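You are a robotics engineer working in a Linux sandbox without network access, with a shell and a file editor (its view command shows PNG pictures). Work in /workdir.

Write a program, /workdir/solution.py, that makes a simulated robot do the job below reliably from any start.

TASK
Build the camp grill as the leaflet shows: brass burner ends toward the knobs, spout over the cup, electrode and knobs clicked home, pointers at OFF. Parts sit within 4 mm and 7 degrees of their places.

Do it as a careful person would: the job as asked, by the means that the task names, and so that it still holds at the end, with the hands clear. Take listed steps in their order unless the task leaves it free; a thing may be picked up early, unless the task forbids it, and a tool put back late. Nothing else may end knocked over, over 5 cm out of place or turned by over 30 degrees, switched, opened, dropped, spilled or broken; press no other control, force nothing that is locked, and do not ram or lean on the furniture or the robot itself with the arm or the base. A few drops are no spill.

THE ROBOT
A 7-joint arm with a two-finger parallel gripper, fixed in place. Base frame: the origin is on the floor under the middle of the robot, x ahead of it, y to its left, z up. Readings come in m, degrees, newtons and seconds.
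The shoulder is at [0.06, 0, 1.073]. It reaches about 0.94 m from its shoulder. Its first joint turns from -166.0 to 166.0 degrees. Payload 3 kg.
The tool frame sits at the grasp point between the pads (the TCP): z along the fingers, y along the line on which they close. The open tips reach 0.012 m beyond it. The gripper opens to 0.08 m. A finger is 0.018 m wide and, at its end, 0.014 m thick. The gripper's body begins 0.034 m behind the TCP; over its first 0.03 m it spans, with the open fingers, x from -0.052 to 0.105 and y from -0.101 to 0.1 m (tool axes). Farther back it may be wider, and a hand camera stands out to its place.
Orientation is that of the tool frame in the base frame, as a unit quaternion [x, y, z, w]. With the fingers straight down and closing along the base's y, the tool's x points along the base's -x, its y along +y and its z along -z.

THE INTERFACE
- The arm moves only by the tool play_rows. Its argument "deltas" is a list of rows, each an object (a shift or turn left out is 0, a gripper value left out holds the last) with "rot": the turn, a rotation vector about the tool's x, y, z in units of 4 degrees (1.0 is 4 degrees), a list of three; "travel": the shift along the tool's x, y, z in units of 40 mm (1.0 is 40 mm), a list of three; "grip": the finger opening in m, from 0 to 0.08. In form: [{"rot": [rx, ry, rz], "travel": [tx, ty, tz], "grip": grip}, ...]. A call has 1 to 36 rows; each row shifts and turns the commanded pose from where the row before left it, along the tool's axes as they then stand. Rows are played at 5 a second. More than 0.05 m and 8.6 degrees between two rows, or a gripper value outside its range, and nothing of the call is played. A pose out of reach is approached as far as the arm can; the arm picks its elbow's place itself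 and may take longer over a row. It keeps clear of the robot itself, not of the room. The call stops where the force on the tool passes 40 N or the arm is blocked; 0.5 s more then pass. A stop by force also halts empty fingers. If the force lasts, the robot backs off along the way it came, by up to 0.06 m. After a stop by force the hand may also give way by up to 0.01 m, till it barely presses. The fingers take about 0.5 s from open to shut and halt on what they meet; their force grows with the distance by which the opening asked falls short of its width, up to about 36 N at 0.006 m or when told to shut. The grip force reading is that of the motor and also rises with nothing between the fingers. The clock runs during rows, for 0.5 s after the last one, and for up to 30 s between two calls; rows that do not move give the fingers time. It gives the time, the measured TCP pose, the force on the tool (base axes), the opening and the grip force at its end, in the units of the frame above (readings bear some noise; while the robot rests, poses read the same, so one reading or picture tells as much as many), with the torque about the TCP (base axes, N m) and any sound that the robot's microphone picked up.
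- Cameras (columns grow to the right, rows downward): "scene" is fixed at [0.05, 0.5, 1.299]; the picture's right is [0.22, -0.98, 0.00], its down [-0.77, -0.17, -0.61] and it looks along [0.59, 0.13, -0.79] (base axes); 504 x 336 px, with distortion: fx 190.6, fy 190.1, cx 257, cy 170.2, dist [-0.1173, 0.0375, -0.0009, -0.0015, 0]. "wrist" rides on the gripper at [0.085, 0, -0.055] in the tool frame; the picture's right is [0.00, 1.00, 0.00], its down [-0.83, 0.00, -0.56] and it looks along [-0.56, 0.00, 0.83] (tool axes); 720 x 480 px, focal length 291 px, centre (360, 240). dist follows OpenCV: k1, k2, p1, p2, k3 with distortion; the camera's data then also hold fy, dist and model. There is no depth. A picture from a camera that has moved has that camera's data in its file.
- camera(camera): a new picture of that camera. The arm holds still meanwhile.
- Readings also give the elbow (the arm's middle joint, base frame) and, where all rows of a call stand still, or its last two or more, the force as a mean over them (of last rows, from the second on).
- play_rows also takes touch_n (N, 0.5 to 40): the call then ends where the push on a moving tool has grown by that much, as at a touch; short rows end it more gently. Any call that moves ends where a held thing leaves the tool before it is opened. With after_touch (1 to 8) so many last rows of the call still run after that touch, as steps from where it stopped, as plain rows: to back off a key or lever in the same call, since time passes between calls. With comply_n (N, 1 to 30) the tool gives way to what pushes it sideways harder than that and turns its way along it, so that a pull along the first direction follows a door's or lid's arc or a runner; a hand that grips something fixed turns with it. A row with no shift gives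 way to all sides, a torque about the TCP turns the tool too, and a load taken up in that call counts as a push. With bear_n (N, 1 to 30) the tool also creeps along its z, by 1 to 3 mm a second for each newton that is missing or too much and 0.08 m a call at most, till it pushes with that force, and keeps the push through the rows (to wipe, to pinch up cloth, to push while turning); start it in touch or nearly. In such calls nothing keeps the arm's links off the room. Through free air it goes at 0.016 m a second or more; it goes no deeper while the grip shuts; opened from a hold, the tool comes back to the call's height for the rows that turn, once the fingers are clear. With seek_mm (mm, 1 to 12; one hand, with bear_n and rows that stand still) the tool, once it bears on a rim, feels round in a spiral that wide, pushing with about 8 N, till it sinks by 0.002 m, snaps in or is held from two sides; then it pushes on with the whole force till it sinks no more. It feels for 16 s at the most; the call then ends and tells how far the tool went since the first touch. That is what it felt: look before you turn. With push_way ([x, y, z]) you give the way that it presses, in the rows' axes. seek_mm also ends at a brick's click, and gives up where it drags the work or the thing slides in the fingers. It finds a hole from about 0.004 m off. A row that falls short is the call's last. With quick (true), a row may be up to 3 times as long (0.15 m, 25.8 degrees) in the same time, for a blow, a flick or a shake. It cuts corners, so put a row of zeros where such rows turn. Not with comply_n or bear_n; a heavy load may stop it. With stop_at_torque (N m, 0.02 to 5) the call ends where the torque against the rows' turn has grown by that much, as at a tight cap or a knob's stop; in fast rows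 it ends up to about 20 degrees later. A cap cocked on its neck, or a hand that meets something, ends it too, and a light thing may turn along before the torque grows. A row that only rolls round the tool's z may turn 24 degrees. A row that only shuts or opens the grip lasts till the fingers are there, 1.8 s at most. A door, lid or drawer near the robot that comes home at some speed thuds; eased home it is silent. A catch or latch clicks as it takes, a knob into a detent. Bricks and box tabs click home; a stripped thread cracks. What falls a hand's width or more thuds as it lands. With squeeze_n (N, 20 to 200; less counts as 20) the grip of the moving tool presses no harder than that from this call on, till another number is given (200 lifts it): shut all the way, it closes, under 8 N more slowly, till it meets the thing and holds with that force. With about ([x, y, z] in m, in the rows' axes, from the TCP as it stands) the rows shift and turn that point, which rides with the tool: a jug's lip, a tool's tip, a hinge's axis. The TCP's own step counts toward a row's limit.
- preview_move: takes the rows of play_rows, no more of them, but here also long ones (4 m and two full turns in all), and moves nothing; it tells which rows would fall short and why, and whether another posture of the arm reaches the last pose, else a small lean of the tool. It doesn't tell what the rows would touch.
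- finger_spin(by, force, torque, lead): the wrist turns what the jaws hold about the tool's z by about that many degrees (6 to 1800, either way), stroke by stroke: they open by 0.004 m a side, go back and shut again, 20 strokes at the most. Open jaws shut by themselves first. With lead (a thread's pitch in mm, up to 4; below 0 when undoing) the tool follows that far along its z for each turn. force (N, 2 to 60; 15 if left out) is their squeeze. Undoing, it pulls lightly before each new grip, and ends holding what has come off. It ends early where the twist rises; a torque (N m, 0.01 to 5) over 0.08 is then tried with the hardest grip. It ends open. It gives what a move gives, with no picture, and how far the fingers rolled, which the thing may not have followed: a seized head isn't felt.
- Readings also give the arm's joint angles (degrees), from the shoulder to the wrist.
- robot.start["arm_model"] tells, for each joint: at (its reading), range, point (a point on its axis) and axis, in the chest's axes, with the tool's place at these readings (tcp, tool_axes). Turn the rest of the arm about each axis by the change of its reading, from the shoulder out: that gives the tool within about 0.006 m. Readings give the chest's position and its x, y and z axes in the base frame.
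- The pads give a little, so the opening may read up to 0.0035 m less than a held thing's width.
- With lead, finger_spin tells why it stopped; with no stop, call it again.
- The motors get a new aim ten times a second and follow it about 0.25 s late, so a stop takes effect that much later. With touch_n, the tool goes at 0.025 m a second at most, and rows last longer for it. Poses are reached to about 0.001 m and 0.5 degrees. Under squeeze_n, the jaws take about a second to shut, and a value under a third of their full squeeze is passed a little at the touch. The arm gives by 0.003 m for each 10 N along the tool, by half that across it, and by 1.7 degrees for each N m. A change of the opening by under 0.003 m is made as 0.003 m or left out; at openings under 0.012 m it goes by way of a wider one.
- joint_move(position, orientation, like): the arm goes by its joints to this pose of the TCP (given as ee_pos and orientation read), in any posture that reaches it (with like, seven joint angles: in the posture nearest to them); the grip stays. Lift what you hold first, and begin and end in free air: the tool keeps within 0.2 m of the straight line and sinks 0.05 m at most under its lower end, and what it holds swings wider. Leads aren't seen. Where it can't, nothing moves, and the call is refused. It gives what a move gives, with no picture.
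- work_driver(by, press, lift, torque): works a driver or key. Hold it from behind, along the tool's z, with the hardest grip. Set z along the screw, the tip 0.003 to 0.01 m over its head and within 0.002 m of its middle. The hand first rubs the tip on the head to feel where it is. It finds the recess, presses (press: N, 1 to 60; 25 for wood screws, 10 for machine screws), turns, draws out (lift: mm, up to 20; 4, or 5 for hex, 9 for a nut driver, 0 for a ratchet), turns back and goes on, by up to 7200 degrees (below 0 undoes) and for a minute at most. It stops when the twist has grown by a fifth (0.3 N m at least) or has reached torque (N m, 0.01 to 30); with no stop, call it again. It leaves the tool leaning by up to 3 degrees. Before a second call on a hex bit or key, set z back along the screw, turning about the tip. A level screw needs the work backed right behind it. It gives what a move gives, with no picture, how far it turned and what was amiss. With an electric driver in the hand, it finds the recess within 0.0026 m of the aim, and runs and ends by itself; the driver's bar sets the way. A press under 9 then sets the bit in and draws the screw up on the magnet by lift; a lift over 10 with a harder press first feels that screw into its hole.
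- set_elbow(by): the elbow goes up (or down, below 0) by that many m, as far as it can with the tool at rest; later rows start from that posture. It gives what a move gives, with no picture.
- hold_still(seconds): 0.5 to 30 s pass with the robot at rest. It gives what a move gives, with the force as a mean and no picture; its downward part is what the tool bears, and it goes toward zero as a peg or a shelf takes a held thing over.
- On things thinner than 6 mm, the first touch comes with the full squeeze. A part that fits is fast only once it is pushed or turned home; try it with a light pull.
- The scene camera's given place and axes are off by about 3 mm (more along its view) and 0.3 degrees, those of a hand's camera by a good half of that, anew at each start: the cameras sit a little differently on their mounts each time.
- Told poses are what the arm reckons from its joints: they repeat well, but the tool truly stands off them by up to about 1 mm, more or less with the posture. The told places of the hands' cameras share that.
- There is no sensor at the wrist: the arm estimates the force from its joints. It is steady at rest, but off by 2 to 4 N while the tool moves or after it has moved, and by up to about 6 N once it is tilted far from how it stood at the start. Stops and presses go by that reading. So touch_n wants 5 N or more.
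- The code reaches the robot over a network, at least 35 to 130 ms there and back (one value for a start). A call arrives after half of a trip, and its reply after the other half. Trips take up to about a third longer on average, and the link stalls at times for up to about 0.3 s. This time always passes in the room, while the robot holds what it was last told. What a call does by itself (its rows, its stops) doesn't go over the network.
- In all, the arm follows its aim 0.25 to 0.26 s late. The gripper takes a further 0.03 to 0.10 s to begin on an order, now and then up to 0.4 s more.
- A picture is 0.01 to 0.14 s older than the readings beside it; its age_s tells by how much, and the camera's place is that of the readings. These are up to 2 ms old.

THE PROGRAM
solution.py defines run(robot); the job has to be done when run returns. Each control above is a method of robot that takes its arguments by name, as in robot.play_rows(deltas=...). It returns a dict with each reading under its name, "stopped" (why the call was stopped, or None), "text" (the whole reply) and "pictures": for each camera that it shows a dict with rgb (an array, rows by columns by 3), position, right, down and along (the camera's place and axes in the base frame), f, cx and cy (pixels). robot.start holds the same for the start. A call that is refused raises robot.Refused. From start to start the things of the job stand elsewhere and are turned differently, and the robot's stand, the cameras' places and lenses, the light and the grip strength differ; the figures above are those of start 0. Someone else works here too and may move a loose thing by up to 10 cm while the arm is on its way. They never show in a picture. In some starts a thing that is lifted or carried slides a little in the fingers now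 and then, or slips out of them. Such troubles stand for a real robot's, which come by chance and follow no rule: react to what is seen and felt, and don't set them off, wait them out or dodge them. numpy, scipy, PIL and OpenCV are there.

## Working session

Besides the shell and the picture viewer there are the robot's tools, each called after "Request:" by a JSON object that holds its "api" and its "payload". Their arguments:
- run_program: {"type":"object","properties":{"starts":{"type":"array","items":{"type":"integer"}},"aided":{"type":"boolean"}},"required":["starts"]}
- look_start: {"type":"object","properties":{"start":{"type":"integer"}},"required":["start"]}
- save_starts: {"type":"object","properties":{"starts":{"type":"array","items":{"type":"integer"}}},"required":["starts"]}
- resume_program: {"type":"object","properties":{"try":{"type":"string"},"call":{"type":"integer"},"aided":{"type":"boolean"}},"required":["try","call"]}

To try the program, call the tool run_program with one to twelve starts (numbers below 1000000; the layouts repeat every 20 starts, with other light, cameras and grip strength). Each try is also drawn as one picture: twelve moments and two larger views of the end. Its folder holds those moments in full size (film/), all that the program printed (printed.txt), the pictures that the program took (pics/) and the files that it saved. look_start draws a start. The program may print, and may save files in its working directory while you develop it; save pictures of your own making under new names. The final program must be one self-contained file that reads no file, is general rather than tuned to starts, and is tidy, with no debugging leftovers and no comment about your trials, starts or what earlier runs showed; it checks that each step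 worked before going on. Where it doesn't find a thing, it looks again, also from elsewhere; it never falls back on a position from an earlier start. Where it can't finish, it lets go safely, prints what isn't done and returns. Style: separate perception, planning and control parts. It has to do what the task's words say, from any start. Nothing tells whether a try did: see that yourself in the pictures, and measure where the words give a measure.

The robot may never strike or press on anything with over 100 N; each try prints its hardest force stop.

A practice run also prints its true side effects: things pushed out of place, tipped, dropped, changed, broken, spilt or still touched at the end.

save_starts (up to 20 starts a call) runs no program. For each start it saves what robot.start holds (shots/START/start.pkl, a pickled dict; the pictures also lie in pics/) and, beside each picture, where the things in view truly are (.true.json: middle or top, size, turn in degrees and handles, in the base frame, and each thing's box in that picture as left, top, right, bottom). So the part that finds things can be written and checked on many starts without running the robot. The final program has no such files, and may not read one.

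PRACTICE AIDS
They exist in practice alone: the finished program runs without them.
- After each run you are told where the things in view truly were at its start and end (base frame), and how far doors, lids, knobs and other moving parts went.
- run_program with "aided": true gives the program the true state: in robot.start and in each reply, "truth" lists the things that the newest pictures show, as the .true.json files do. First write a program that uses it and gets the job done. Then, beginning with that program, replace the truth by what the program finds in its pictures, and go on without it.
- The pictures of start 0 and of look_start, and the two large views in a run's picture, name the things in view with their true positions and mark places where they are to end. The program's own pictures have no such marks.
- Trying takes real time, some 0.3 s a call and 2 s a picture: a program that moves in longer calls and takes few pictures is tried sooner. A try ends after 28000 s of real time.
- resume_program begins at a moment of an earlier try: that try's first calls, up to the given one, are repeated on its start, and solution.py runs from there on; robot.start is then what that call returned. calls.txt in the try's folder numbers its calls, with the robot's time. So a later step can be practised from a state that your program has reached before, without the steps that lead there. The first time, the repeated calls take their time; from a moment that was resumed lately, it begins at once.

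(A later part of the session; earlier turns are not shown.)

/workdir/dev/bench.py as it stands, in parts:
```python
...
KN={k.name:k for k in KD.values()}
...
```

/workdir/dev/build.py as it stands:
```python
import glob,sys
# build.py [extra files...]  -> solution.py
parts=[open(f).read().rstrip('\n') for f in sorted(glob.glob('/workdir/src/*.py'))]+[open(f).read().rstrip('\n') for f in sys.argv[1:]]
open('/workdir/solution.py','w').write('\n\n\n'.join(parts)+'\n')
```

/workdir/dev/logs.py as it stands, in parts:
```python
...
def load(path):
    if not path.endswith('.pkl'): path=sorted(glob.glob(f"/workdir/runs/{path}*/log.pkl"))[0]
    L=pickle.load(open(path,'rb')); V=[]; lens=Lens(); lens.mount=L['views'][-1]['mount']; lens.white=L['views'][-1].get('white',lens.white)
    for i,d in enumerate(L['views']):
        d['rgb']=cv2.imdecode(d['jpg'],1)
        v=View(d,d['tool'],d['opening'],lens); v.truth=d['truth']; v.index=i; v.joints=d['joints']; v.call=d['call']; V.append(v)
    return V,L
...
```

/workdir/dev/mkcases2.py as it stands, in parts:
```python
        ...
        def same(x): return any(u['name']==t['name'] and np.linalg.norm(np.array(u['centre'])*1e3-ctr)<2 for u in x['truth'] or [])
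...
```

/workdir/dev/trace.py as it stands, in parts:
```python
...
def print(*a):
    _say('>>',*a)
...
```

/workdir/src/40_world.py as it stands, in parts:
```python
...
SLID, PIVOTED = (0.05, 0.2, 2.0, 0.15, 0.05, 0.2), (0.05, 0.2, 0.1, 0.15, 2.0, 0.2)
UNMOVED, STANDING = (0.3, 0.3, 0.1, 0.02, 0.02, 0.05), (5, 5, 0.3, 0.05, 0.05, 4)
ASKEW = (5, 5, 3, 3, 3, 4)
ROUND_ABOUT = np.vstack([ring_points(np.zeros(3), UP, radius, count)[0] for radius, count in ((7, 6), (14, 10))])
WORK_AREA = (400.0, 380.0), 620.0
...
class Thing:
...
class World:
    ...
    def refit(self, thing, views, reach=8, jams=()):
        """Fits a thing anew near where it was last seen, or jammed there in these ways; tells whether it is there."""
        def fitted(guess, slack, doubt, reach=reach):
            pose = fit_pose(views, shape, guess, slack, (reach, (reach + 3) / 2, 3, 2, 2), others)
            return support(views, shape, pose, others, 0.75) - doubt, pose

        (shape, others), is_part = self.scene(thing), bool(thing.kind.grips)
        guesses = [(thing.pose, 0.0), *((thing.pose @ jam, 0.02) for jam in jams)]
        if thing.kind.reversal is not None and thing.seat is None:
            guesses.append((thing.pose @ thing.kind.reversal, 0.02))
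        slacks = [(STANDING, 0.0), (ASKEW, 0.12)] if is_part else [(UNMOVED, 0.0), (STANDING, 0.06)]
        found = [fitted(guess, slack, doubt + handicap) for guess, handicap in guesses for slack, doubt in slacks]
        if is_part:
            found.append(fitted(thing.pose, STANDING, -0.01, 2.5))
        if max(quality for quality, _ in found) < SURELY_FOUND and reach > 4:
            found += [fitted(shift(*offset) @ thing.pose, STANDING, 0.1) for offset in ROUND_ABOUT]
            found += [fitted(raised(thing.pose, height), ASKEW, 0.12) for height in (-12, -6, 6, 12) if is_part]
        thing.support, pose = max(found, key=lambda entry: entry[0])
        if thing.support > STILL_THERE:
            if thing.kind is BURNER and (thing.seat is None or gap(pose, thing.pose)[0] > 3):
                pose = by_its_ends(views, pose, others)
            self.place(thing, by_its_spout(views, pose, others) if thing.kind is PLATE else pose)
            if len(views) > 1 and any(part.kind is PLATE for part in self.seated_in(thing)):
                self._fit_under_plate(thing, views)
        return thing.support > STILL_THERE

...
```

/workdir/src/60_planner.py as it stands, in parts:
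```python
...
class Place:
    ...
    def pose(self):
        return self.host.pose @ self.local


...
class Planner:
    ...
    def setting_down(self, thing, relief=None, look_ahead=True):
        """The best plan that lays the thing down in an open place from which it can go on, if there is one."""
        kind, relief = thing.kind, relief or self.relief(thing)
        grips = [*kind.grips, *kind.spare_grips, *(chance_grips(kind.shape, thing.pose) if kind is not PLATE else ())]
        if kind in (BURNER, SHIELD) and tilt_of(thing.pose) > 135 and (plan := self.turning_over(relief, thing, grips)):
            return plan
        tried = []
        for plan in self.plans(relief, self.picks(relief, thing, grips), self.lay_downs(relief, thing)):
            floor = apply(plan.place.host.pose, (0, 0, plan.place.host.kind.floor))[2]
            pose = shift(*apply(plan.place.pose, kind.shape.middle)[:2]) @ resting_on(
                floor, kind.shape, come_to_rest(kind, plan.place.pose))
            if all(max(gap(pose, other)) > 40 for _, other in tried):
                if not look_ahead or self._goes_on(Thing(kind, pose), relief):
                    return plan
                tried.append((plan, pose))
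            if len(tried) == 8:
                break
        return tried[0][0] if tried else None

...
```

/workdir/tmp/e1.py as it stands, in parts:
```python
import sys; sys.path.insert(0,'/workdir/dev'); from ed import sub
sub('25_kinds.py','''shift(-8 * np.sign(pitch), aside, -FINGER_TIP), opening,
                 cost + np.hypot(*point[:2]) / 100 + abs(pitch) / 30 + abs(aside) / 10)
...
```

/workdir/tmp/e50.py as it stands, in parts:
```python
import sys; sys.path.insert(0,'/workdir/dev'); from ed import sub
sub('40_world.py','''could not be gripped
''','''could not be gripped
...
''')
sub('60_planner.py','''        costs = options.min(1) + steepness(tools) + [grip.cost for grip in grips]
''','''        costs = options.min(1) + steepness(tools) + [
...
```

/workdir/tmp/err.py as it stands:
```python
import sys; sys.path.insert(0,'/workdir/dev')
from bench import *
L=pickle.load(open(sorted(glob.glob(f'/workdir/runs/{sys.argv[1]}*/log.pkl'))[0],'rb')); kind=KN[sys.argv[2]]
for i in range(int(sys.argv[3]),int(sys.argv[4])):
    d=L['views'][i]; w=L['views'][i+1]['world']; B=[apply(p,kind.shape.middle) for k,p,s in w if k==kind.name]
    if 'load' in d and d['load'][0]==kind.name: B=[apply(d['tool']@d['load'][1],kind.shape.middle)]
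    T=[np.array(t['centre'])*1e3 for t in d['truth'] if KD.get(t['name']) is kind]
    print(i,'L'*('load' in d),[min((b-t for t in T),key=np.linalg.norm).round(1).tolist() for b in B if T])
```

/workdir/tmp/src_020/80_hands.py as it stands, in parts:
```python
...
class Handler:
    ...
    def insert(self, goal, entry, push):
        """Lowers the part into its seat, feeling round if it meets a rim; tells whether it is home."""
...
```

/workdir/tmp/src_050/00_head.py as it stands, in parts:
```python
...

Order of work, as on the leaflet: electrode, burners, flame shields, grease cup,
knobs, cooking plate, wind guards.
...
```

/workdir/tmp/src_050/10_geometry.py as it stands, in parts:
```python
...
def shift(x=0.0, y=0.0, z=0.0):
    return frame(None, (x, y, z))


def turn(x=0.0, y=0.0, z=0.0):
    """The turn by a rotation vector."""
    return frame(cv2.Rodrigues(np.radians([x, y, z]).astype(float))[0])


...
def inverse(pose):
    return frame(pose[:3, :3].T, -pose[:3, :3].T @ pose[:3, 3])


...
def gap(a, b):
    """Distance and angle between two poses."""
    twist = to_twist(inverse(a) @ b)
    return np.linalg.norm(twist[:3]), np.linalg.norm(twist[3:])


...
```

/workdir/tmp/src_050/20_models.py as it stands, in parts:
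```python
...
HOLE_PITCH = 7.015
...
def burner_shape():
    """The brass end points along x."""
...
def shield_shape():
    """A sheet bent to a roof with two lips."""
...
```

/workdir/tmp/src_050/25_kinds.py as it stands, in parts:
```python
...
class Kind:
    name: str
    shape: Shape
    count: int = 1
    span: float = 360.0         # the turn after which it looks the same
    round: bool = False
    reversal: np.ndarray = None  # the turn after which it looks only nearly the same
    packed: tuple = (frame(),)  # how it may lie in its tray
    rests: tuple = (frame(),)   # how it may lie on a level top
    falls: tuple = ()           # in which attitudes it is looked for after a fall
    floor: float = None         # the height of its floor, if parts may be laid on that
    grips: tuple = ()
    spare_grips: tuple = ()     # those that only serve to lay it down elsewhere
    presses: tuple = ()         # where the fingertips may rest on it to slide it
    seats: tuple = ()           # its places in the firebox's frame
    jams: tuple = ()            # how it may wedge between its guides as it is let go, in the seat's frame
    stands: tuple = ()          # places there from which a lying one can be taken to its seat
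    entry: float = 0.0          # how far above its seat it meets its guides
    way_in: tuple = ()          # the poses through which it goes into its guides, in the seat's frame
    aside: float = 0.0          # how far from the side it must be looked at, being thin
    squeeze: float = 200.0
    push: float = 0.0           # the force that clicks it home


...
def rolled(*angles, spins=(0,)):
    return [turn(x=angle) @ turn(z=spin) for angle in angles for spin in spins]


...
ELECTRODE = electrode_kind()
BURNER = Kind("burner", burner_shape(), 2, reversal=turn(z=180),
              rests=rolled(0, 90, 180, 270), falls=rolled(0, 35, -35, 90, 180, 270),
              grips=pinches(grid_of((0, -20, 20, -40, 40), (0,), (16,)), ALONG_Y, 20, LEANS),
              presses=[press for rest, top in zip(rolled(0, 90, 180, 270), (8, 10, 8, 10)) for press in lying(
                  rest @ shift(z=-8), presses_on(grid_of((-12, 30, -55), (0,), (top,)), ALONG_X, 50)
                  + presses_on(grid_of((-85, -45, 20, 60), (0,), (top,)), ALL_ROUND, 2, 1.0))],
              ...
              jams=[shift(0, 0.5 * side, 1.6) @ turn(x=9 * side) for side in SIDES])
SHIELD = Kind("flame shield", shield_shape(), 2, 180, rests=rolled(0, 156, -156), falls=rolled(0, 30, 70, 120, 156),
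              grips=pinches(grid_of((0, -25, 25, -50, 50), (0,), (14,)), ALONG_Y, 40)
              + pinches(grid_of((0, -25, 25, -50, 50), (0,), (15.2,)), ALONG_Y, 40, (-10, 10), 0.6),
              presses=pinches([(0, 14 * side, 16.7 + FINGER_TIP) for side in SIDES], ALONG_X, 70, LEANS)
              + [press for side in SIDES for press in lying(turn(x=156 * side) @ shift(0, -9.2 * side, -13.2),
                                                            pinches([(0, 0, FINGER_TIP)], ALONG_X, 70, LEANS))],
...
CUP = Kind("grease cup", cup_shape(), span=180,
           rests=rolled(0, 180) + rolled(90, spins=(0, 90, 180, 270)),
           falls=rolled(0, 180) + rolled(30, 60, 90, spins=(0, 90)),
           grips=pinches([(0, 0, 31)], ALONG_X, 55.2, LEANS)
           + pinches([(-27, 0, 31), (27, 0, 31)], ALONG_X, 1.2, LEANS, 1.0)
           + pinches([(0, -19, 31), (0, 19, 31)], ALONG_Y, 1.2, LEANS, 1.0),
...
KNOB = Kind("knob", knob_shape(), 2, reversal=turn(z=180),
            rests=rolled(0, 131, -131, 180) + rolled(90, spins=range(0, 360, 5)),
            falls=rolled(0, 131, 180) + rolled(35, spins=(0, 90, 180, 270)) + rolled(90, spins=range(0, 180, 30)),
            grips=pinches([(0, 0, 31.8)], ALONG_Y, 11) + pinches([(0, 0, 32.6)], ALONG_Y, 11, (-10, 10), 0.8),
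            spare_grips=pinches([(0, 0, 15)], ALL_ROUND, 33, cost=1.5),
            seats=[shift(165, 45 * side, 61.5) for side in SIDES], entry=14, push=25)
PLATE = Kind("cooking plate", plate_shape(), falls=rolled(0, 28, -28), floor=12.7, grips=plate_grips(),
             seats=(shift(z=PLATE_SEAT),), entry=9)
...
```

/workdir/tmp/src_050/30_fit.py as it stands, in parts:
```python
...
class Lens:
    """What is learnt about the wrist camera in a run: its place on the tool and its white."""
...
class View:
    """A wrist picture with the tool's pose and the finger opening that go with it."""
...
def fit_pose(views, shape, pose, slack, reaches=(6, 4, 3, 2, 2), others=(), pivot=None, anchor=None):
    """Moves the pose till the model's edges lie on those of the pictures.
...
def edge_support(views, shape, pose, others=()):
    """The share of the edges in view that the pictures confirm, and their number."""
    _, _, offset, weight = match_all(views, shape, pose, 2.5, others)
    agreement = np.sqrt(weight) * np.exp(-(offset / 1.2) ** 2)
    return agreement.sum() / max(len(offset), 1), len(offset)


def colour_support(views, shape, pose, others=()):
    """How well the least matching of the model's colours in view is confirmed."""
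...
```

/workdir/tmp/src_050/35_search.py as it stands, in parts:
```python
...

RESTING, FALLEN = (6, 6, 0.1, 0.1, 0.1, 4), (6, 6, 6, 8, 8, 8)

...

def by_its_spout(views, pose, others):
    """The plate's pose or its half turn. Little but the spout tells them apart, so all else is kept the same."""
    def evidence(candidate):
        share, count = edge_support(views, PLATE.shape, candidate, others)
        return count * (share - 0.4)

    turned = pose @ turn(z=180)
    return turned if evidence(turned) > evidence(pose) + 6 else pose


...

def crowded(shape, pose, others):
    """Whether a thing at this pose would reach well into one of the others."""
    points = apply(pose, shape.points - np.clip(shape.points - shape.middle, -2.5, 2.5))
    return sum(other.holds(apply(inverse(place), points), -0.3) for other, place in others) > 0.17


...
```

View /workdir/tmp/a.png

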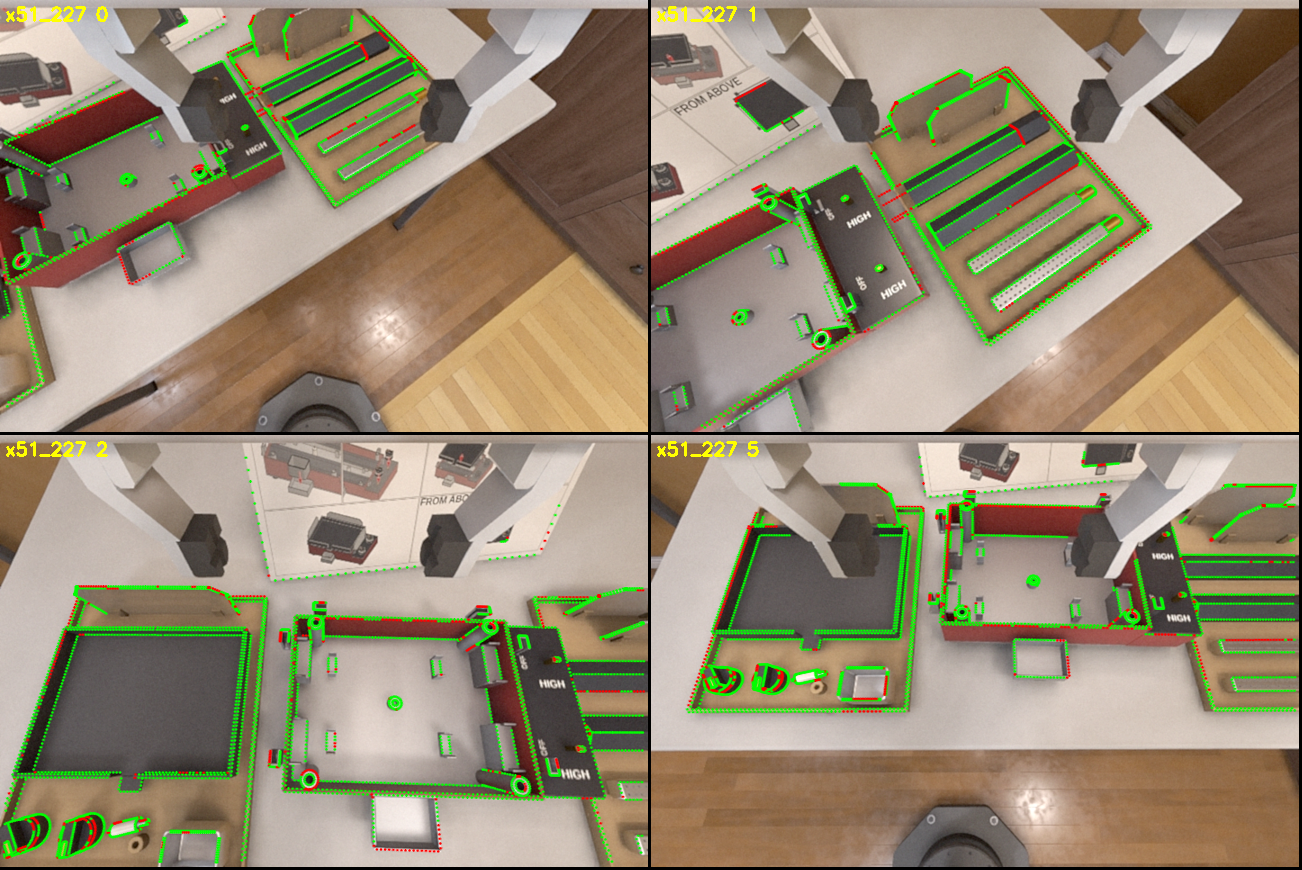

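```bash
cd /workdir; cat > tmp/al7.py <<'E'
import sys; sys.path.insert(0,'/workdir/dev')
from bench import *
def ev(views,shape,p,O):
    s,c=edge_support(views,shape,p,O); return c*(s-0.4),s,c
def scan(views,shape,pose,others):
    offs=HOLE_PITCH*np.arange(-12,13)
    e=[ev(views,shape,pose@shift(x),others)[0] for x in offs]
    best=[offs[k] for k in np.argsort(e)[::-1][:3] if offs[k]]
    C=[pose]+[fit_pose(views,shape,pose@shift(x),STANDING,(6,4,2.5,2) if shape is SHIELD.shape else (2.5,2.5,2,2),others) for x in best]
    return [(p,*ev(views,shape,p,others)) for p in C]
def one(f):
    L=pickle.load(open(f,'rb')); lens=Lens(); lens.mount=L['views'][-1]['mount']; lens.white=L['views'][-1]['white']; out=[]; V=L['views']
    def vw(e):
        e['rgb']=cv2.imdecode(e['jpg'],1); return View(e,e['tool'],e['opening'],lens)
    for i,d in enumerate(V[:-1]):
        if 'load' in d or 'load' not in V[i+1] or V[i+1]['load'][0] not in('burner','flame shield'): continue
        kind=KN[V[i+1]['load'][0]]
        T=[Thing(KN[k],p,s) for k,p,s in d['world']]
        t=min((x for x in T if x.kind is kind),key=lambda x:np.linalg.norm(x.middle-d['tool'][:3,3]))
        if min(np.linalg.norm(np.array(q['centre'])*1e3-t.middle) for q in d['truth'])>2.5: continue
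        O=[(x.kind.shape,x.pose) for x in T if x is not t]
        for n,vs in enumerate(([vw(V[i-1])],[vw(V[i-1]),vw(V[i])])):
            for off in (0,-7,14,-28,49):
                t0=time.process_time()
                p=fit_pose(vs,kind.shape,t.pose@shift(off),STANDING,(2.5,2.75,3,2,2),O)
                R=scan(vs,kind.shape,p,O)
                out.append((kind.name,n,off,f[14:26],i,time.process_time()-t0,[((inverse(t.pose)@r[0])[0,3],*r[1:]) for r in R]))
    return out
cv2.setNumThreads(1)
with mp.Pool(2) as P: R=sum(P.map(one,sorted(glob.glob('/workdir/runs/043*/log.pkl')+glob.glob('/workdir/runs/051*/log.pkl'))),[])
pickle.dump(R,open('/workdir/tmp/al7.pkl','wb'))
E
python3 dev/build.py; cd dev; export OMP_NUM_THREADS=1; time timeout 570 python3 ../tmp/al7.py; cat > ../tmp/al8.py <<'E'
import pickle, numpy as np
R=pickle.load(open('/workdir/tmp/al7.pkl','rb')); np.set_printoptions(precision=3,suppress=True,linewidth=150)
print(len(R),np.mean([r[5] for r in R]))
for k in ('burner','flame shield'):
  for n in (0,1):
    for off in (0,-7,14,-28,49):
        Q=[r for r in R if r[:3]==(k,n,off)]
        row=[]
        for m in (1,2):
            err=[abs(max(r[6],key=lambda c:c[m]*(1.02 if c is r[6][0] else 1))[0]) for r in Q]
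            row.append((int(np.sum(np.array(err)>2)),round(max(err),1)))
        if off==0:
            mar=[[1-max([c[m] for c in r[6] if abs(c[0])>2]+[0])/r[6][0][m] for r in Q] for m in (1,2)]
            row.append(np.percentile(mar,[0,10,50],axis=1).T.round(3).tolist())
        print(k,n,off,len(Q),row)
E
python3 ../tmp/al8.py
```

```text
950 0.2626553766031575
burner 0 0 50 [(0, np.float64(0.1)), (1, np.float64(63.1)), [[0.008, 0.032, 0.07], [-0.021, 0.0, 0.021]]]
burner 0 -7 50 [(0, np.float64(0.1)), (5, np.float64(49.2))]
burner 0 14 50 [(0, np.float64(0.1)), (6, np.float64(56.1))]
burner 0 -28 50 [(0, np.float64(0.1)), (5, np.float64(49.2))]
burner 0 49 50 [(0, np.float64(0.1)), (3, np.float64(35.1))]
burner 1 0 50 [(0, np.float64(0.2)), (0, np.float64(0.2)), [[0.03, 0.066, 0.099], [0.024, 0.032, 0.039]]]
burner 1 -7 50 [(0, np.float64(0.2)), (0, np.float64(0.2))]
burner 1 14 50 [(0, np.float64(0.2)), (0, np.float64(0.2))]
burner 1 -28 50 [(0, np.float64(0.2)), (0, np.float64(0.2))]
burner 1 49 50 [(0, np.float64(0.2)), (0, np.float64(0.2))]
flame shield 0 0 45 [(0, np.float64(0.7)), (0, np.float64(0.5)), [[0.03, 0.049, 0.091], [0.021, 0.037, 0.06]]]
flame shield 0 -7 45 [(0, np.float64(1.0)), (0, np.float64(1.0))]
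flame shield 0 14 45 [(0, np.float64(0.9)), (0, np.float64(0.9))]
flame shield 0 -28 45 [(0, np.float64(0.9)), (0, np.float64(0.9))]
flame shield 0 49 45 [(0, np.float64(0.9)), (0, np.float64(0.9))]
flame shield 1 0 45 [(0, np.float64(1.5)), (0, np.float64(1.5)), [[-0.01, 0.088, 0.149], [-0.004, 0.06, 0.089]]]
flame shield 1 -7 45 [(2, np.float64(5.6)), (2, np.float64(5.6))]
flame shield 1 14 45 [(1, np.float64(2.0)), (1, np.float64(2.0))]
flame shield 1 -28 45 [(1, np.float64(2.1)), (1, np.float64(2.1))]
flame shield 1 49 45 [(1, np.float64(2.3)), (1, np.float64(2.3))]
real	2m22.358s
user	4m14.924s
sys	0m1.405s
```

```bash
cd /workdir; cat > tmp/e51.py <<'E'
import sys; sys.path.insert(0,'/workdir/dev'); from ed import sub
s=open('/workdir/src/35_search.py').read()
a=s.index('def by_its_spout('); b=s.index('def crowded(')
s=s[:a]+'''def edge_evidence(views, shape, pose, others):
    """The edges that the pose explains, less those it lacks."""
    share, count = edge_support(views, shape, pose, others)
    return count * (share - 0.4)


def by_its_spout(views, pose, others):
    """The plate's pose or its half turn. Little but the spout tells them apart, so all else is kept the same."""
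    turned = pose @ turn(z=180)
    gain = edge_evidence(views, PLATE.shape, turned, others) - edge_evidence(views, PLATE.shape, pose, others)
    return turned if gain > 6 else pose


def by_its_ends(views, shape, pose, others):
    """The pose of a long part, or a better one along its length. Little but its ends tells them apart."""
    def evidence(candidate):
        return edge_evidence(views, shape, candidate, others)

    shifted = sorted((pose @ shift(holes * HOLE_PITCH) for holes in range(-12, 13) if holes), key=evidence)
    best = max((fit_pose(views, shape, guess, STANDING, (5, 3, 2, 2), others) for guess in shifted[-3:]), key=evidence)
    return best if evidence(best) > 1.02 * evidence(pose) + 1 else pose


'''+s[b:]
s=s.replace('''RESTING, FALLEN = (6, 6, 0.1, 0.1, 0.1, 4), (6, 6, 6, 8, 8, 8)''','''RESTING, STANDING, FALLEN = (6, 6, 0.1, 0.1, 0.1, 4), (5, 5, 0.3, 0.05, 0.05, 4), (6, 6, 6, 8, 8, 8)''')
open('/workdir/src/35_search.py','w').write(s)
sub('40_world.py','''UNMOVED, STANDING = (0.3, 0.3, 0.1, 0.02, 0.02, 0.05), (5, 5, 0.3, 0.05, 0.05, 4)
ASKEW = (5, 5, 3, 3, 3, 4)
''','''UNMOVED, ASKEW = (0.3, 0.3, 0.1, 0.02, 0.02, 0.05), (5, 5, 3, 3, 3, 4)
''')
sub('40_world.py','''            if thing.kind is BURNER and (thing.seat is None or gap(pose, thing.pose)[0] > 3):
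                pose = by_its_ends(views, pose, others)
''','''            if thing.kind.long and (thing.seat is None or gap(pose, thing.pose)[0] > 3):
                pose = by_its_ends(views, shape, pose, others)
''')
sub('25_kinds.py','''    round: bool = False
''','''    round: bool = False
    long: bool = False          # it looks alike all along its x
''')
sub('25_kinds.py','burner_shape(), 2, reversal','burner_shape(), 2, long=True, reversal')
sub('25_kinds.py','''shield_shape(), 2, 180, rests=rolled(0, 156, -156), falls=rolled(0, 30, 70, 120, 156),
''','''shield_shape(), 2, 180, long=True,
              rests=rolled(0, 156, -156), falls=rolled(0, 30, 70, 120, 156),
''')
sub('60_planner.py','if kind in (BURNER, SHIELD) and tilt_of','if kind.long and tilt_of')
E
python3 tmp/e51.py; python3 dev/build.py; python3 dev/lint.py
cat > tmp/al9.py <<'E'
exec(open('/workdir/tmp/al7.py').read().split("def ev(")[0])
def scan(vs,shape,p,O): return [(by_its_ends(vs,shape,p,O),1,1)]
exec("def one"+open('/workdir/tmp/al7.py').read().split("def one")[1])
import collections
E=collections.defaultdict(list)
for r in R: E[r[:3]].append(abs(r[6][0][0]))
for k,v in E.items(): print(k,len(v),sum(x>2 for x in v),round(max(v),1))
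E
cd dev; export OMP_NUM_THREADS=1; timeout 570 python3 ../tmp/al9.py
for r in 226:cup 231:electrode 224:cooking; do n=${r%%:*}; grep -n -B9 -A3 ">> .*\(did not come\|in the fingers\|plate is not\)" ../runs/051_start$n/trace.txt | cut -c1-190; echo; done
```

```text
unknown attrs set()
long lines 0 lines 2667
('burner', 0, 0) 50 0 0.1
('burner', 0, -7) 50 0 0.1
('burner', 0, 14) 50 0 0.1
('burner', 0, -28) 50 0 0.1
('burner', 0, 49) 50 0 0.1
('burner', 1, 0) 50 0 0.2
('burner', 1, -7) 50 0 0.2
('burner', 1, 14) 50 0 0.2
('burner', 1, -28) 50 0 0.2
('burner', 1, 49) 50 0 0.2
('flame shield', 0, 0) 45 0 0.5
('flame shield', 0, -7) 45 0 0.9
('flame shield', 0, 14) 45 0 0.9
('flame shield', 0, -28) 45 0 0.9
('flame shield', 0, 49) 45 0 0.9
('flame shield', 1, 0) 45 0 1.5
('flame shield', 1, -7) 45 2 5.1
('flame shield', 1, 14) 45 1 2.2
('flame shield', 1, -28) 45 1 2.3
('flame shield', 1, 49) 45 1 2.3
111-[240|v43] >> flame shield in place
112-[240|v43] seat flame shield [-1.2 -0.7 -0.1]
113-[240|v43] plan grease cup ('0.2 o69.2 w55.2', array([ 0.,  0., 31.]), 'h45', 'p0', None, ('firebox', 0, 0))
114-[245|v44] refit grease cup 0.93 [-0.6 -0.1 -0.1 -0.  -0.   0.3] z743.9
115-[245|v44] plan grease cup ('0.2 o69.2 w55.2', array([ 0.,  0., 31.]), 'h45', 'p0', None, ('firebox', 0, 0))
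116-[249|v45] refit grease cup 0.58 [ 0.  0.  0. -0. -0.  0.] z743.9
117-[249|v45] plan grease cup ('0.2 o69.2 w55.2', array([ 0.,  0., 31.]), 'h45', 'p0', None, ('firebox', 0, 0))
118-[252|v45] sink 6 err [ 0.  -0.   6.1] [ 0.2  0.1 -0.4] F [-1.5  0.1 -0.1] None
119-[254|v45] sink 0 err [ 0.7 -0.3  0.5] [-0.4 -0.4  0.1] F [-0.8 -0.7 -0.6] None
120:[256|v45] >> the grease cup did not come between the fingers
121-[256|v45] RECOVER the grease cup did not come between the fingers None [224.7 419.6 774.9] None
122-[262|v45] q [ 42   9  27 134  -5  51   4]
123-[273|v47] q [ 41   4  32 142 -21  41 -54]

6-[63|v15] plan electrode ('3.3 o27.0 w13.0', array([ 0. ,  7.5, 20. ]), 'h56', 'p0', None, ('firebox', None, 0))
7-[63|v15] hindrance None
8-[63|v15] plan electrode ('3.3 o27.0 w13.0', array([ 0. ,  7.5, 20. ]), 'h56', 'p0', None, ('firebox', None, 0))
9-[68|v16] refit electrode 0.81 [ 0.1 -0.   0.2  0.  -0.4 -0. ] z750.9
10-[68|v16] plan electrode ('3.3 o27.0 w13.0', array([ 0. ,  7.5, 20. ]), 'h56', 'p0', None, ('firebox', None, 0))
11-[72|v17] refit electrode 0.79 [ 0.  -0.1 -0.3 -0.   0.1  0. ] z750.8
12-[72|v17] plan electrode ('3.3 o27.0 w13.0', array([ 0. ,  7.5, 20. ]), 'h56', 'p0', None, ('firebox', None, 0))
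13-[74|v17] sink 6 err [ 0.3  0.  26. ] [ 0. -0.  0.] F [-0.2  0.1  1.8] stopped in row 5: the force on
14-[75|v17] sink 0 err [ 0.3  0.  26. ] [ 0. -0.  0.] F [0.3 0.6 0.3] stopped in row 2: the force on
15:[75|v17] >> the electrode has something in the fingers' way
16-[75|v17] RECOVER the electrode has something in the fingers' way None [106.8 420.6 784.3] stopped in row 2: the force on the tool changed by as much as was asked; the commanded pose now l
17-[81|v17] q [ 57   5  27 140  -3  47   3]
18-[92|v19] q [ 56   0  33 148 -19  38 -55]

237-[446|v79] sink 6 err [ 0.3 -0.6  5.2] [-0.1  0.4  0.1] F [-1.8  1.2  0.4] None
238-[447|v79] sink -4 err [ 0.3 -0.1 -1.3] [-0.1 -0.1  0.1] F [ 0.5 -0.7  1.7] stopped in row 7: the force on
239-[450|v79] closed o3.9 F [-2.1  0.6  1.5]
240-[451|v79] swing 1 -40.0 [  0.5 -17.3  60.2  39.7   0.1   0.3] o3.9 F [-0.8  0.  -4.9] None
241-[454|v80] hold 0.75 [0. 0. 0. 0. 0. 0.] o3.9 F [ 0.2  1.5 -4.7]
242-[458|v81] hold 0.75 [0. 0. 0. 0. 0. 0.] o3.9 F [-1.6  0.9 -5.8]
243-[462|v81] sink 19 err [-2.2 -0.8 15.9] [ 0.2 -0.2  0.1] F [-1.3  0.4 -5.2] None
244-[463|v81] swing 0 -40.0 [ 0.  -0.6  7.   0.   0.1 -0. ] o3.9 F [ 0.9  0.9 -3.5] stopped in row 17: the force o
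245-[468|v82] refit cooking plate 0.84 [-2.4  1.6  2.4 -0.1 -0.1 -0. ] z815.5
246:[468|v82] >> the cooking plate is not where it should be
247-[468|v82] RECOVER the cooking plate is not where it should be None [456.1 430.6 906.1] None
248-[474|v82] q [ 89  10 -42 122   7  63  -5]
249-[479|v83] q [ 87   2 -44 132  16  52  60]
```

```bash
cd /workdir/dev; export OMP_NUM_THREADS=1; python3 mv.py 3 0.62 051_start226:{44,45,46} 051_start231:{16,17,18}; sed -n 123,140p ../runs/051_start226/trace.txt | cut -c1-200;  sed -n 19,45p ../runs/051_start231/trace.txt | grep -v "refit \(leaf\|burner\|long\|short\|cook\|fire\)" | cut -c1-170; python3 ../tmp/err.py 051_start226 "grease cup" 43 48; python3 ../tmp/err.py 051_start231 "electrode" 15 20;  python3 ../tmp/err.py 051_start231 "knob" 15 20
```

```text
[273|v47] q [ 41   4  32 142 -21  41 -54]
[275|v48] refit firebox 0.81 [-0.6  0.4 -0.3 -0.   0.  -0. ] z740.0
[275|v48] refit plate tray 0.63 [ 0.5 -0.4  0.2  0.  -0.  -0. ] z739.8
[275|v48] refit cooking plate 0.80 [ 0.5 -0.4  0.2  0.   0.  -0. ] z744.2
[275|v48] refit grease cup 0.27 [0. 0. 0. 0. 0. 0.] z743.9
[275|v48] refit grease cup 0.27 [0. 0. 0. 0. 0. 0.] z743.9
[275|v48] refit knob 0.73 [-0.1 -0.3 -0.3  0.  -0.   0.2] z743.8
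[275|v48] refit knob 0.77 [ 0.1 -0.2 -0.2  0.   0.   0.1] z743.9
[275|v48] stray grease cup [('0.80', array([254.2, 436.7, 763.2]), '144 2'), ('0.59', array([156.3, 359.7, 756.2]), '135 97'), ('0.36', array([357.8, 483.1, 784.1]), '44 62')] TRUE [([0.255, 0.436, 0.
[286|v50] q [  28   20   37  133  -14   44 -158]
[288|v51] stray grease cup [('0.84', array([254.6, 436.5, 762.2]), '-37 0')] TRUE [([0.255, 0.436, 0.762], -37.0, 0)]
[288|v51] plan grease cup ('0.2 o69.2 w55.2', array([ 0.,  0., 31.]), 'h53', 'p0', None, ('firebox', 0, 0))
[292|v52] refit grease cup 0.86 [-0.   0.4 -0.1  0.  -0.  -0.1] z744.2
[292|v52] plan grease cup ('0.2 o69.2 w55.2', array([ 0.,  0., 31.]), 'h53', 'p0', None, ('firebox', 0, 0))
[296|v53] refit grease cup 0.81 [ 0.2 -0.2  0.   0.  -0.   0.3] z744.2
[296|v53] plan grease cup ('0.2 o69.2 w55.2', array([ 0.,  0., 31.]), 'h54', 'p0', None, ('firebox', 0, 0))
[299|v53] sink 6 err [ 0.5 -0.4  6.3] [0.  0.2 0.1] F [-1.2  0.8  2.9] None
[301|v53] sink 0 err [ 0.2 -0.1 -0.4] [ 0.2 -0.2 -0.4] F [-1.7  0.9  0.9] None
[94|v20] stray knob [('0.76', array([ 21.6, 480.4, 758.1]), '-44 1'), ('0.74', array([ 65.5, 436.4, 758.1]), '-48 3'), ('-0.02', array([251.1, 350.6, 753.5]), '-123 123')
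[107|v22] q [130  16 -33 145  -3  14  56]
[109|v23] stray knob [('0.71', array([ 21.7, 480.6, 758. ]), '-44 1')] TRUE [([0.021, 0.481, 0.758], -45.0, 0), ([0.065, 0.437, 0.758], -45.0, 0)]
[120|v25] q [129  11 -39 154 -13  11  62]
[122|v26] stray knob [('0.74', array([ 65.5, 436.7, 758. ]), '-45 1')] TRUE [([0.021, 0.481, 0.758], -45.0, 0), ([0.065, 0.437, 0.758], -45.0, 0)]
[122|v26] refit plate tray 0.81 [-0.2 -0.1 -0.2 -0.   0.   0.1] z739.8
[122|v26] refit grease cup 0.86 [ 0.  -0.1 -0.2  0.  -0.   0.1] z744.1
[122|v26] refit electrode 0.83 [-0.  -0.   0.1  0.   0.1  0. ] z750.8
[122|v26] refit knob 0.77 [ 0.1 -0.1 -0.  -0.  -0.   0.5] z744.0
[122|v26] refit knob 0.78 [ 0.1  0.   0.1 -0.   0.   0.9] z744.0
[131|v28] refit plate tray 0.78 [ 0.2  0.2  0.1  0.   0.  -0. ] z739.9
[131|v28] refit grease cup 0.78 [-0.1 -0.1 -0.1  0.  -0.  -0. ] z744.0
[131|v28] refit electrode 0.85 [ 0.3 -0.  -0.1  0.  -0.4 -0. ] z750.8
[131|v28] refit knob 0.77 [ 0.3  0.1  0.  -0.   0.  -0.2] z744.0
[131|v28] refit knob 0.74 [ 0.   0.3 -0.2 -0.  -0.   0.2] z743.9
[131|v28] plan electrode ('9.7 o22.0 w13.0', array([ 0. ,  7.5, 10. ]), 'h56', 'p0', None, ('cooking plate', None, 90))
[131|v28] plan electrode ('3.4 o27.0 w13.0', array([ 0. , 10.6, 24. ]), 'h56', 'p20', None, ('firebox', None, 0))
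[131|v28] hindrance knob
[135|v29] refit knob 0.62 [ 0.4 -0.5  0.1 -0.  -0.  -0.8] z743.9
[139|v30] refit knob 0.71 [ 0.   0.1  0.3 -0.  -0.  -0.3] z744.2
[142|v30] sink 6 err [-0.1  0.1  6.4] [ 0.3  0.3 -0. ] F [ 1.  -1.5  1.1] None
[144|v30] sink 0 err [-0.1  0.5  0.7] [-0.3 -0.1 -0. ] F [ 2.4 -0.8  0.5] None
[146|v30] closed o11.2 F [ 2.3 -0.7  0.5]
[149|v31] hold 0.72 [-0.2  0.1 -0.7 -0.   0.1 -0. ] o11.2 F [ 0.  -0.7 -0.3]
43  [[0.1, 1.1, -0.1]]
44  [[0.6, 0.7, -0.2]]
45  [[-16.4, -25.3, -0.2]]
46  [[-30.4, -16.3, -0.2]]
47  [[-30.4, -16.3, -0.2]]
15  [[-0.6, -0.1, 0.9]]
16  [[-0.8, -0.3, 0.9]]
17  [[-0.6, -0.1, 0.8]]
18  [[-0.6, -0.1, 0.8]]
19  [[-0.6, -0.1, 0.8]]
15  []
16  []
17  []
18  []
19  []
```

View /workdir/tmp/a.png

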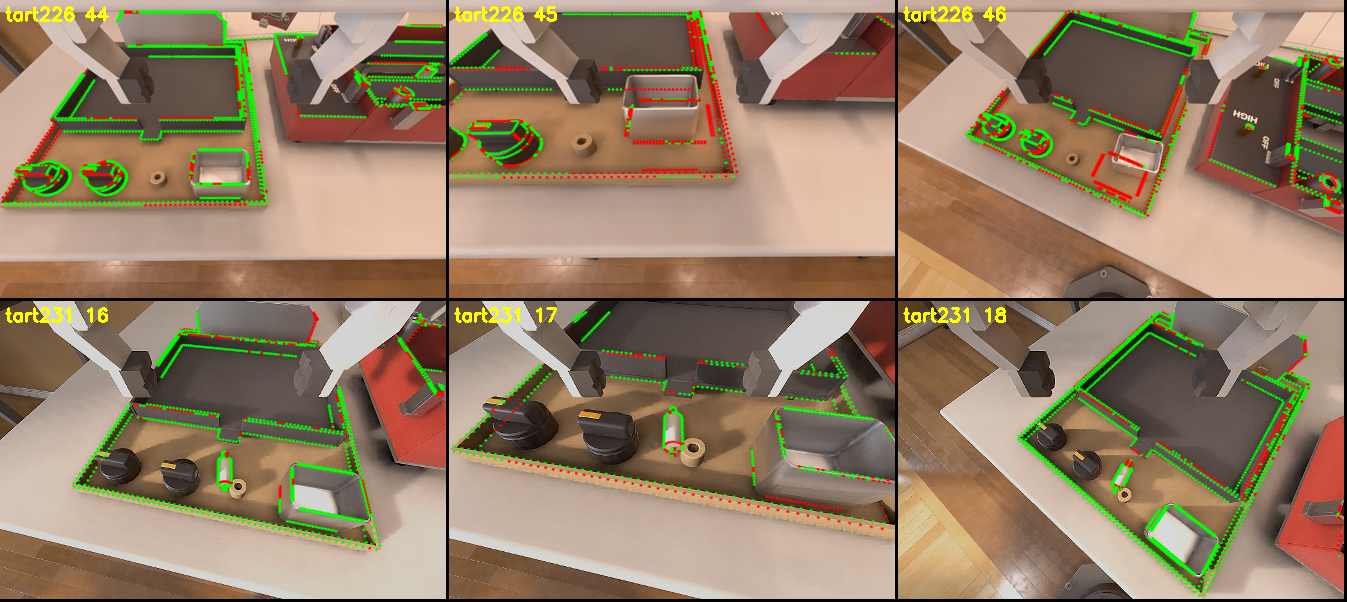

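```bash
cd /workdir/dev; export OMP_NUM_THREADS=1; cat > ../tmp/k231.py <<'E'
import sys; sys.path.insert(0,'/workdir/dev')
from bench import *
def one(f):
    L=pickle.load(open(f,'rb')); lens=Lens(); lens.mount=L['views'][-1]['mount']; lens.white=L['views'][-1]['white']; V=L['views']
    def vw(e):
        e['rgb']=cv2.imdecode(e['jpg'],1); return View(e,e['tool'],e['opening'],lens)
    vs=[vw(V[i]) for i in range(6)]
    j=next(i for i,d in enumerate(V) if 'load' in d)
    T=[Thing(KN[k],p,s) for k,p,s in V[j-1]['world']]
    out=[]
    for t in T:
        if t.kind in(KNOB,CUP,ELECTRODE,PLATE,BURNER,SHIELD) and t.kind.name not in [o[0] for o in out]:
            O=[(x.kind.shape,x.pose) for x in T if x is not t]
            out.append((t.kind.name,edge_support(vs,t.kind.shape,t.pose,O)[0],colour_support(vs,t.kind.shape,t.pose,O)))
    n=min(i for i,d in enumerate(V) if any(k=='electrode' for k,_,_ in d.get('world',[])))
    return f[14:26]+' n%d '%n+' '.join('%s %.2f %.2f'%(o[0][:4],o[1],o[2]) for o in sorted(out))
cv2.setNumThreads(1)
with mp.Pool(2) as P: print('\n'.join(P.map(one,sorted(glob.glob('/workdir/runs/04[03]*/log.pkl')+glob.glob('/workdir/runs/051*/log.pkl')))))
E
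python3 ../tmp/k231.py; grep -n "def likeness" -B22 -A22 ../src/30_fit.py; grep -n "def knob_shape" -A22 ../src/20_models.py
```

```text
040_start200 n10 burn 0.85 0.96 cook 0.79 1.00 elec 0.71 0.96 flam 0.85 0.98 grea 0.72 0.94 knob 0.75 0.69
040_start201 n10 burn 0.81 0.99 cook 0.88 1.00 elec 0.81 1.00 flam 0.93 1.00 grea 0.82 1.00 knob 0.77 0.74
040_start202 n10 burn 0.79 0.95 cook 0.62 1.00 elec 0.73 0.96 flam 0.78 1.00 grea 0.63 0.93 knob 0.58 0.60
040_start203 n10 burn 0.79 0.88 cook 0.85 1.00 elec 0.76 0.83 flam 0.94 1.00 grea 0.89 0.99 knob 0.79 0.75
040_start204 n10 burn 0.78 1.00 cook 0.82 1.00 elec 0.74 0.94 flam 0.88 1.00 grea 0.81 1.00 knob 0.74 0.73
040_start205 n10 burn 0.88 0.99 cook 0.64 0.95 elec 0.71 0.95 flam 0.84 0.99 grea 0.71 1.00 knob 0.68 0.67
040_start206 n10 burn 0.80 1.00 cook 0.91 1.00 elec 0.85 0.86 flam 0.89 1.00 grea 0.83 1.00 knob 0.80 0.72
040_start207 n10 burn 0.84 0.97 cook 0.80 1.00 elec 0.76 1.00 flam 0.86 0.99 grea 0.72 1.00 knob 0.72 0.74
040_start208 n10 burn 0.74 1.00 cook 0.91 1.00 elec 0.75 0.82 flam 0.85 1.00 grea 0.85 0.96 knob 0.79 0.77
040_start209 n10 burn 0.88 0.99 cook 0.72 1.00 elec 0.74 0.98 flam 0.88 1.00 grea 0.85 1.00 knob 0.74 0.82
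040_start210 n10 burn 0.79 1.00 cook 0.83 1.00 elec 0.76 1.00 flam 0.90 1.00 grea 0.78 1.00 knob 0.71 0.71
040_start211 n10 burn 0.78 0.99 cook 0.74 1.00 elec 0.69 0.88 flam 0.82 1.00 grea 0.72 1.00 knob 0.58 0.70
043_start212 n10 burn 0.81 1.00 cook 0.72 1.00 elec 0.77 0.97 flam 0.88 0.96 grea 0.81 1.00 knob 0.72 0.66
043_start213 n10 burn 0.82 0.90 cook 0.87 1.00 elec 0.68 0.56 flam 0.86 1.00 grea 0.86 1.00 knob 0.78 0.68
043_start214 n10 burn 0.82 0.99 cook 0.82 1.00 elec 0.78 0.96 flam 0.86 1.00 grea 0.79 1.00 knob 0.80 0.72
043_start215 n10 burn 0.86 0.84 cook 0.81 1.00 elec 0.82 0.90 flam 0.92 0.99 grea 0.79 1.00 knob 0.78 0.63
043_start216 n10 burn 0.78 0.95 cook 0.61 1.00 elec 0.54 0.93 flam 0.83 1.00 grea 0.65 1.00 knob 0.53 0.48
043_start217 n10 burn 0.81 0.85 cook 0.71 1.00 elec 0.63 0.61 flam 0.81 1.00 grea 0.68 1.00 knob 0.70 0.76
043_start218 n10 burn 0.78 0.94 cook 0.87 1.00 elec 0.65 0.81 flam 0.85 1.00 grea 0.77 1.00 knob 0.76 0.60
043_start219 n10 burn 0.80 1.00 cook 0.70 1.00 elec 0.87 1.00 flam 0.90 1.00 grea 0.78 1.00 knob 0.79 0.57
043_start220 n10 burn 0.84 0.99 cook 0.84 1.00 elec 0.77 0.98 flam 0.85 1.00 grea 0.78 1.00 knob 0.80 0.77
043_start221 n10 burn 0.82 1.00 cook 0.85 1.00 elec 0.79 1.00 flam 0.90 1.00 grea 0.83 1.00 knob 0.78 0.75
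043_start222 n10 burn 0.85 1.00 cook 0.53 1.00 elec 0.59 0.85 flam 0.79 1.00 grea 0.61 0.97 knob 0.66 0.61
043_start223 n10 burn 0.84 0.89 cook 0.81 1.00 elec 0.66 0.88 flam 0.89 1.00 grea 0.72 1.00 knob 0.75 0.70
051_start224 n10 burn 0.79 1.00 cook 0.75 1.00 elec 0.75 0.96 flam 0.87 1.00 grea 0.75 0.98 knob 0.72 0.75
051_start225 n10 burn 0.77 1.00 cook 0.88 0.98 elec 0.80 0.96 flam 0.88 1.00 grea 0.89 1.00 knob 0.80 0.64
051_start226 n10 burn 0.78 0.98 cook 0.81 0.99 elec 0.79 0.82 flam 0.83 1.00 grea 0.72 0.77 knob 0.70 0.72
051_start227 n10 burn 0.86 0.80 cook 0.81 1.00 elec 0.78 1.00 flam 0.85 1.00 grea 0.73 1.00 knob 0.71 0.77
051_start228 n10 burn 0.77 0.95 cook 0.87 1.00 elec 0.68 0.87 flam 0.87 1.00 grea 0.81 0.95 knob 0.73 0.70
051_start229 n10 burn 0.82 1.00 cook 0.87 1.00 elec 0.70 0.96 flam 0.90 1.00 grea 0.84 1.00 knob 0.78 0.74
051_start230 n10 burn 0.79 1.00 cook 0.83 1.00 elec 0.80 1.00 flam 0.86 1.00 grea 0.85 1.00 knob 0.71 0.79
051_start231 n10 burn 0.75 1.00 cook 0.78 0.99 elec 0.68 0.86 flam 0.83 1.00 grea 0.81 0.91 knob 0.76 0.03
051_start232 n10 burn 0.79 1.00 cook 0.83 1.00 elec 0.72 0.53 flam 0.83 1.00 grea 0.76 1.00 knob 0.78 0.72
051_start233 n10 burn 0.89 0.99 cook 0.73 1.00 elec 0.75 0.87 flam 0.88 1.00 grea 0.79 1.00 knob 0.73 0.72
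051_start234 n10 burn 0.88 0.89 cook 0.75 1.00 elec 0.76 0.99 flam 0.88 1.00 grea 0.81 1.00 knob 0.77 0.70
051_start235 n10 burn 0.81 0.82 cook 0.81 1.00 elec 0.78 0.90 flam 0.85 1.00 grea 0.76 0.89 knob 0.74 0.63
5-NOMINAL_MOUNT = frame(unit([[0, 1, 0], [-0.827, 0, -0.5623], [-0.5623, 0, 0.827]]).T, (85, 0, -55))
6-
7-# Bounds of log(red / green), log(green / blue) and log(green), with the table as white.
8-COLOURS = {
9-    "dark": ((-0.15, -0.20, -4.00), (0.16, 0.16, -0.70)),
10-    "steel": ((-0.10, -0.12, -0.70), (0.10, 0.14, 1.00)),
11-    "white": ((-0.10, -0.10, -0.40), (0.12, 0.20, 1.00)),
12-    "red": ((0.50, -0.20, -2.00), (1.20, 0.15, -0.30)),
13-    "tan": ((0.12, 0.23, -1.00), (0.26, 0.42, 0.00)),
14-    "brass": ((0.18, 0.75, -1.30), (0.50, 2.20, 0.40)),
15-    "orange": ((0.20, 0.55, -0.70), (0.55, 2.20, 0.70)),
16-}
17-COLOUR_BLUR = (0.05, 0.08, 0.2)
18-
19-
20-class Lens:
21-    """What is learnt about the wrist camera in a run: its place on the tool and its white."""
22-
23-    def __init__(self):
24-        self.mount = NOMINAL_MOUNT
25-        self.white = np.full(3, 150.0)
26-
27:    def likeness(self, rgb, colour):
28-        """How well raw pixel values match a named colour, from 0 to 1."""
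29-        level = np.log((rgb + 4) / (self.white + 4)).astype(np.float32)
30-        features = (level[..., 0] - level[..., 1], level[..., 1] - level[..., 2], level[..., 1])
31-        excess = sum((np.maximum(np.maximum(low - value, value - high), 0) / blur) ** 2
32-                     for value, low, high, blur in zip(features, *COLOURS[colour], COLOUR_BLUR))
33-        return np.exp(-0.5 * excess)
34-
35-
36-class View:
37-    """A wrist picture with the tool's pose and the finger opening that go with it."""
38-
39-    def __init__(self, picture, tool, opening, lens):
40-        self.rgb = np.asarray(picture["rgb"])
41-        self.focal = float(picture["f"])
42-        self.centre = np.array([picture["cx"], picture["cy"]], float) - 0.5
43-        self.tool, self.opening, self.lens = tool, opening, lens
44-        self.size = np.array(self.rgb.shape[1::-1])
45-        self.gain = 200.0 / max(np.percentile(self.rgb[::4, ::4], 95), 20.0)
46-        self.image = cv2.GaussianBlur(self.rgb.astype(np.float32) * np.float32(self.gain), (0, 0), 0.6)
47-        self.riders = [(finger_shape(opening, 1.2), frame())]      # what rides on the tool and hides things
48-        self.fresh = np.ones(self.rgb.shape[:2], np.uint8)          # the pixels whose edges count
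49-
197:def knob_shape():
198-    """The orange pointer lies along -x."""
199-    shape = Shape(1.5)
200-    shape.rod((0, 0, 1.7), (0, 0, 14.3), 16.6)
201-    shape.rod((0, 0, 0), (0, 0, 18.2), 15.4, outline=False)
202-    for height, radius in ((0.2, 5.3), (0.2, 15.6), (1.7, 16.65), (13.8, 16.7), (18.1, 15.85)):
203-        shape.circle((0, 0, height), radius)
204-    shape.block((-15.2, 15.2), (-5.3, 5.3), (18, 28.1))
205-    shape.rectangle((-15.3, 15.3), (-5.5, 5.5), 28.2)
206-    shape.rectangle((-15.2, -1.8), (-2.05, 2.05), 29.4)
207-    for x, y in grid_of((-14.8, 14.8), (-4.9, 4.9)):
208-        shape.rod((x, y, 18.5), (x, y, 27.5), 0.5)
209-    shape.paint("orange", (-13, -9, -5), (0,), (29.4,))
210-    shape.paint("dark", (3, 8, 13), (0,), (29,))
211-    shape.paint("dark", (-7, 0, 7), (-11, 11), (0, 18.4))
212-    shape.paint("dark", (-9, 0, 9), (-5.3, 5.3), (23,))
213-    shape.paints.append(("dark", ring_points((0, 0, 8), UP, 16.6, 12)[0]))
214-    return shape
215-
216-
217-def plate_shape():
218-    """The spout points along -y; the origin is level with the ends of the four pins."""
219-    shape = Shape(4)
```

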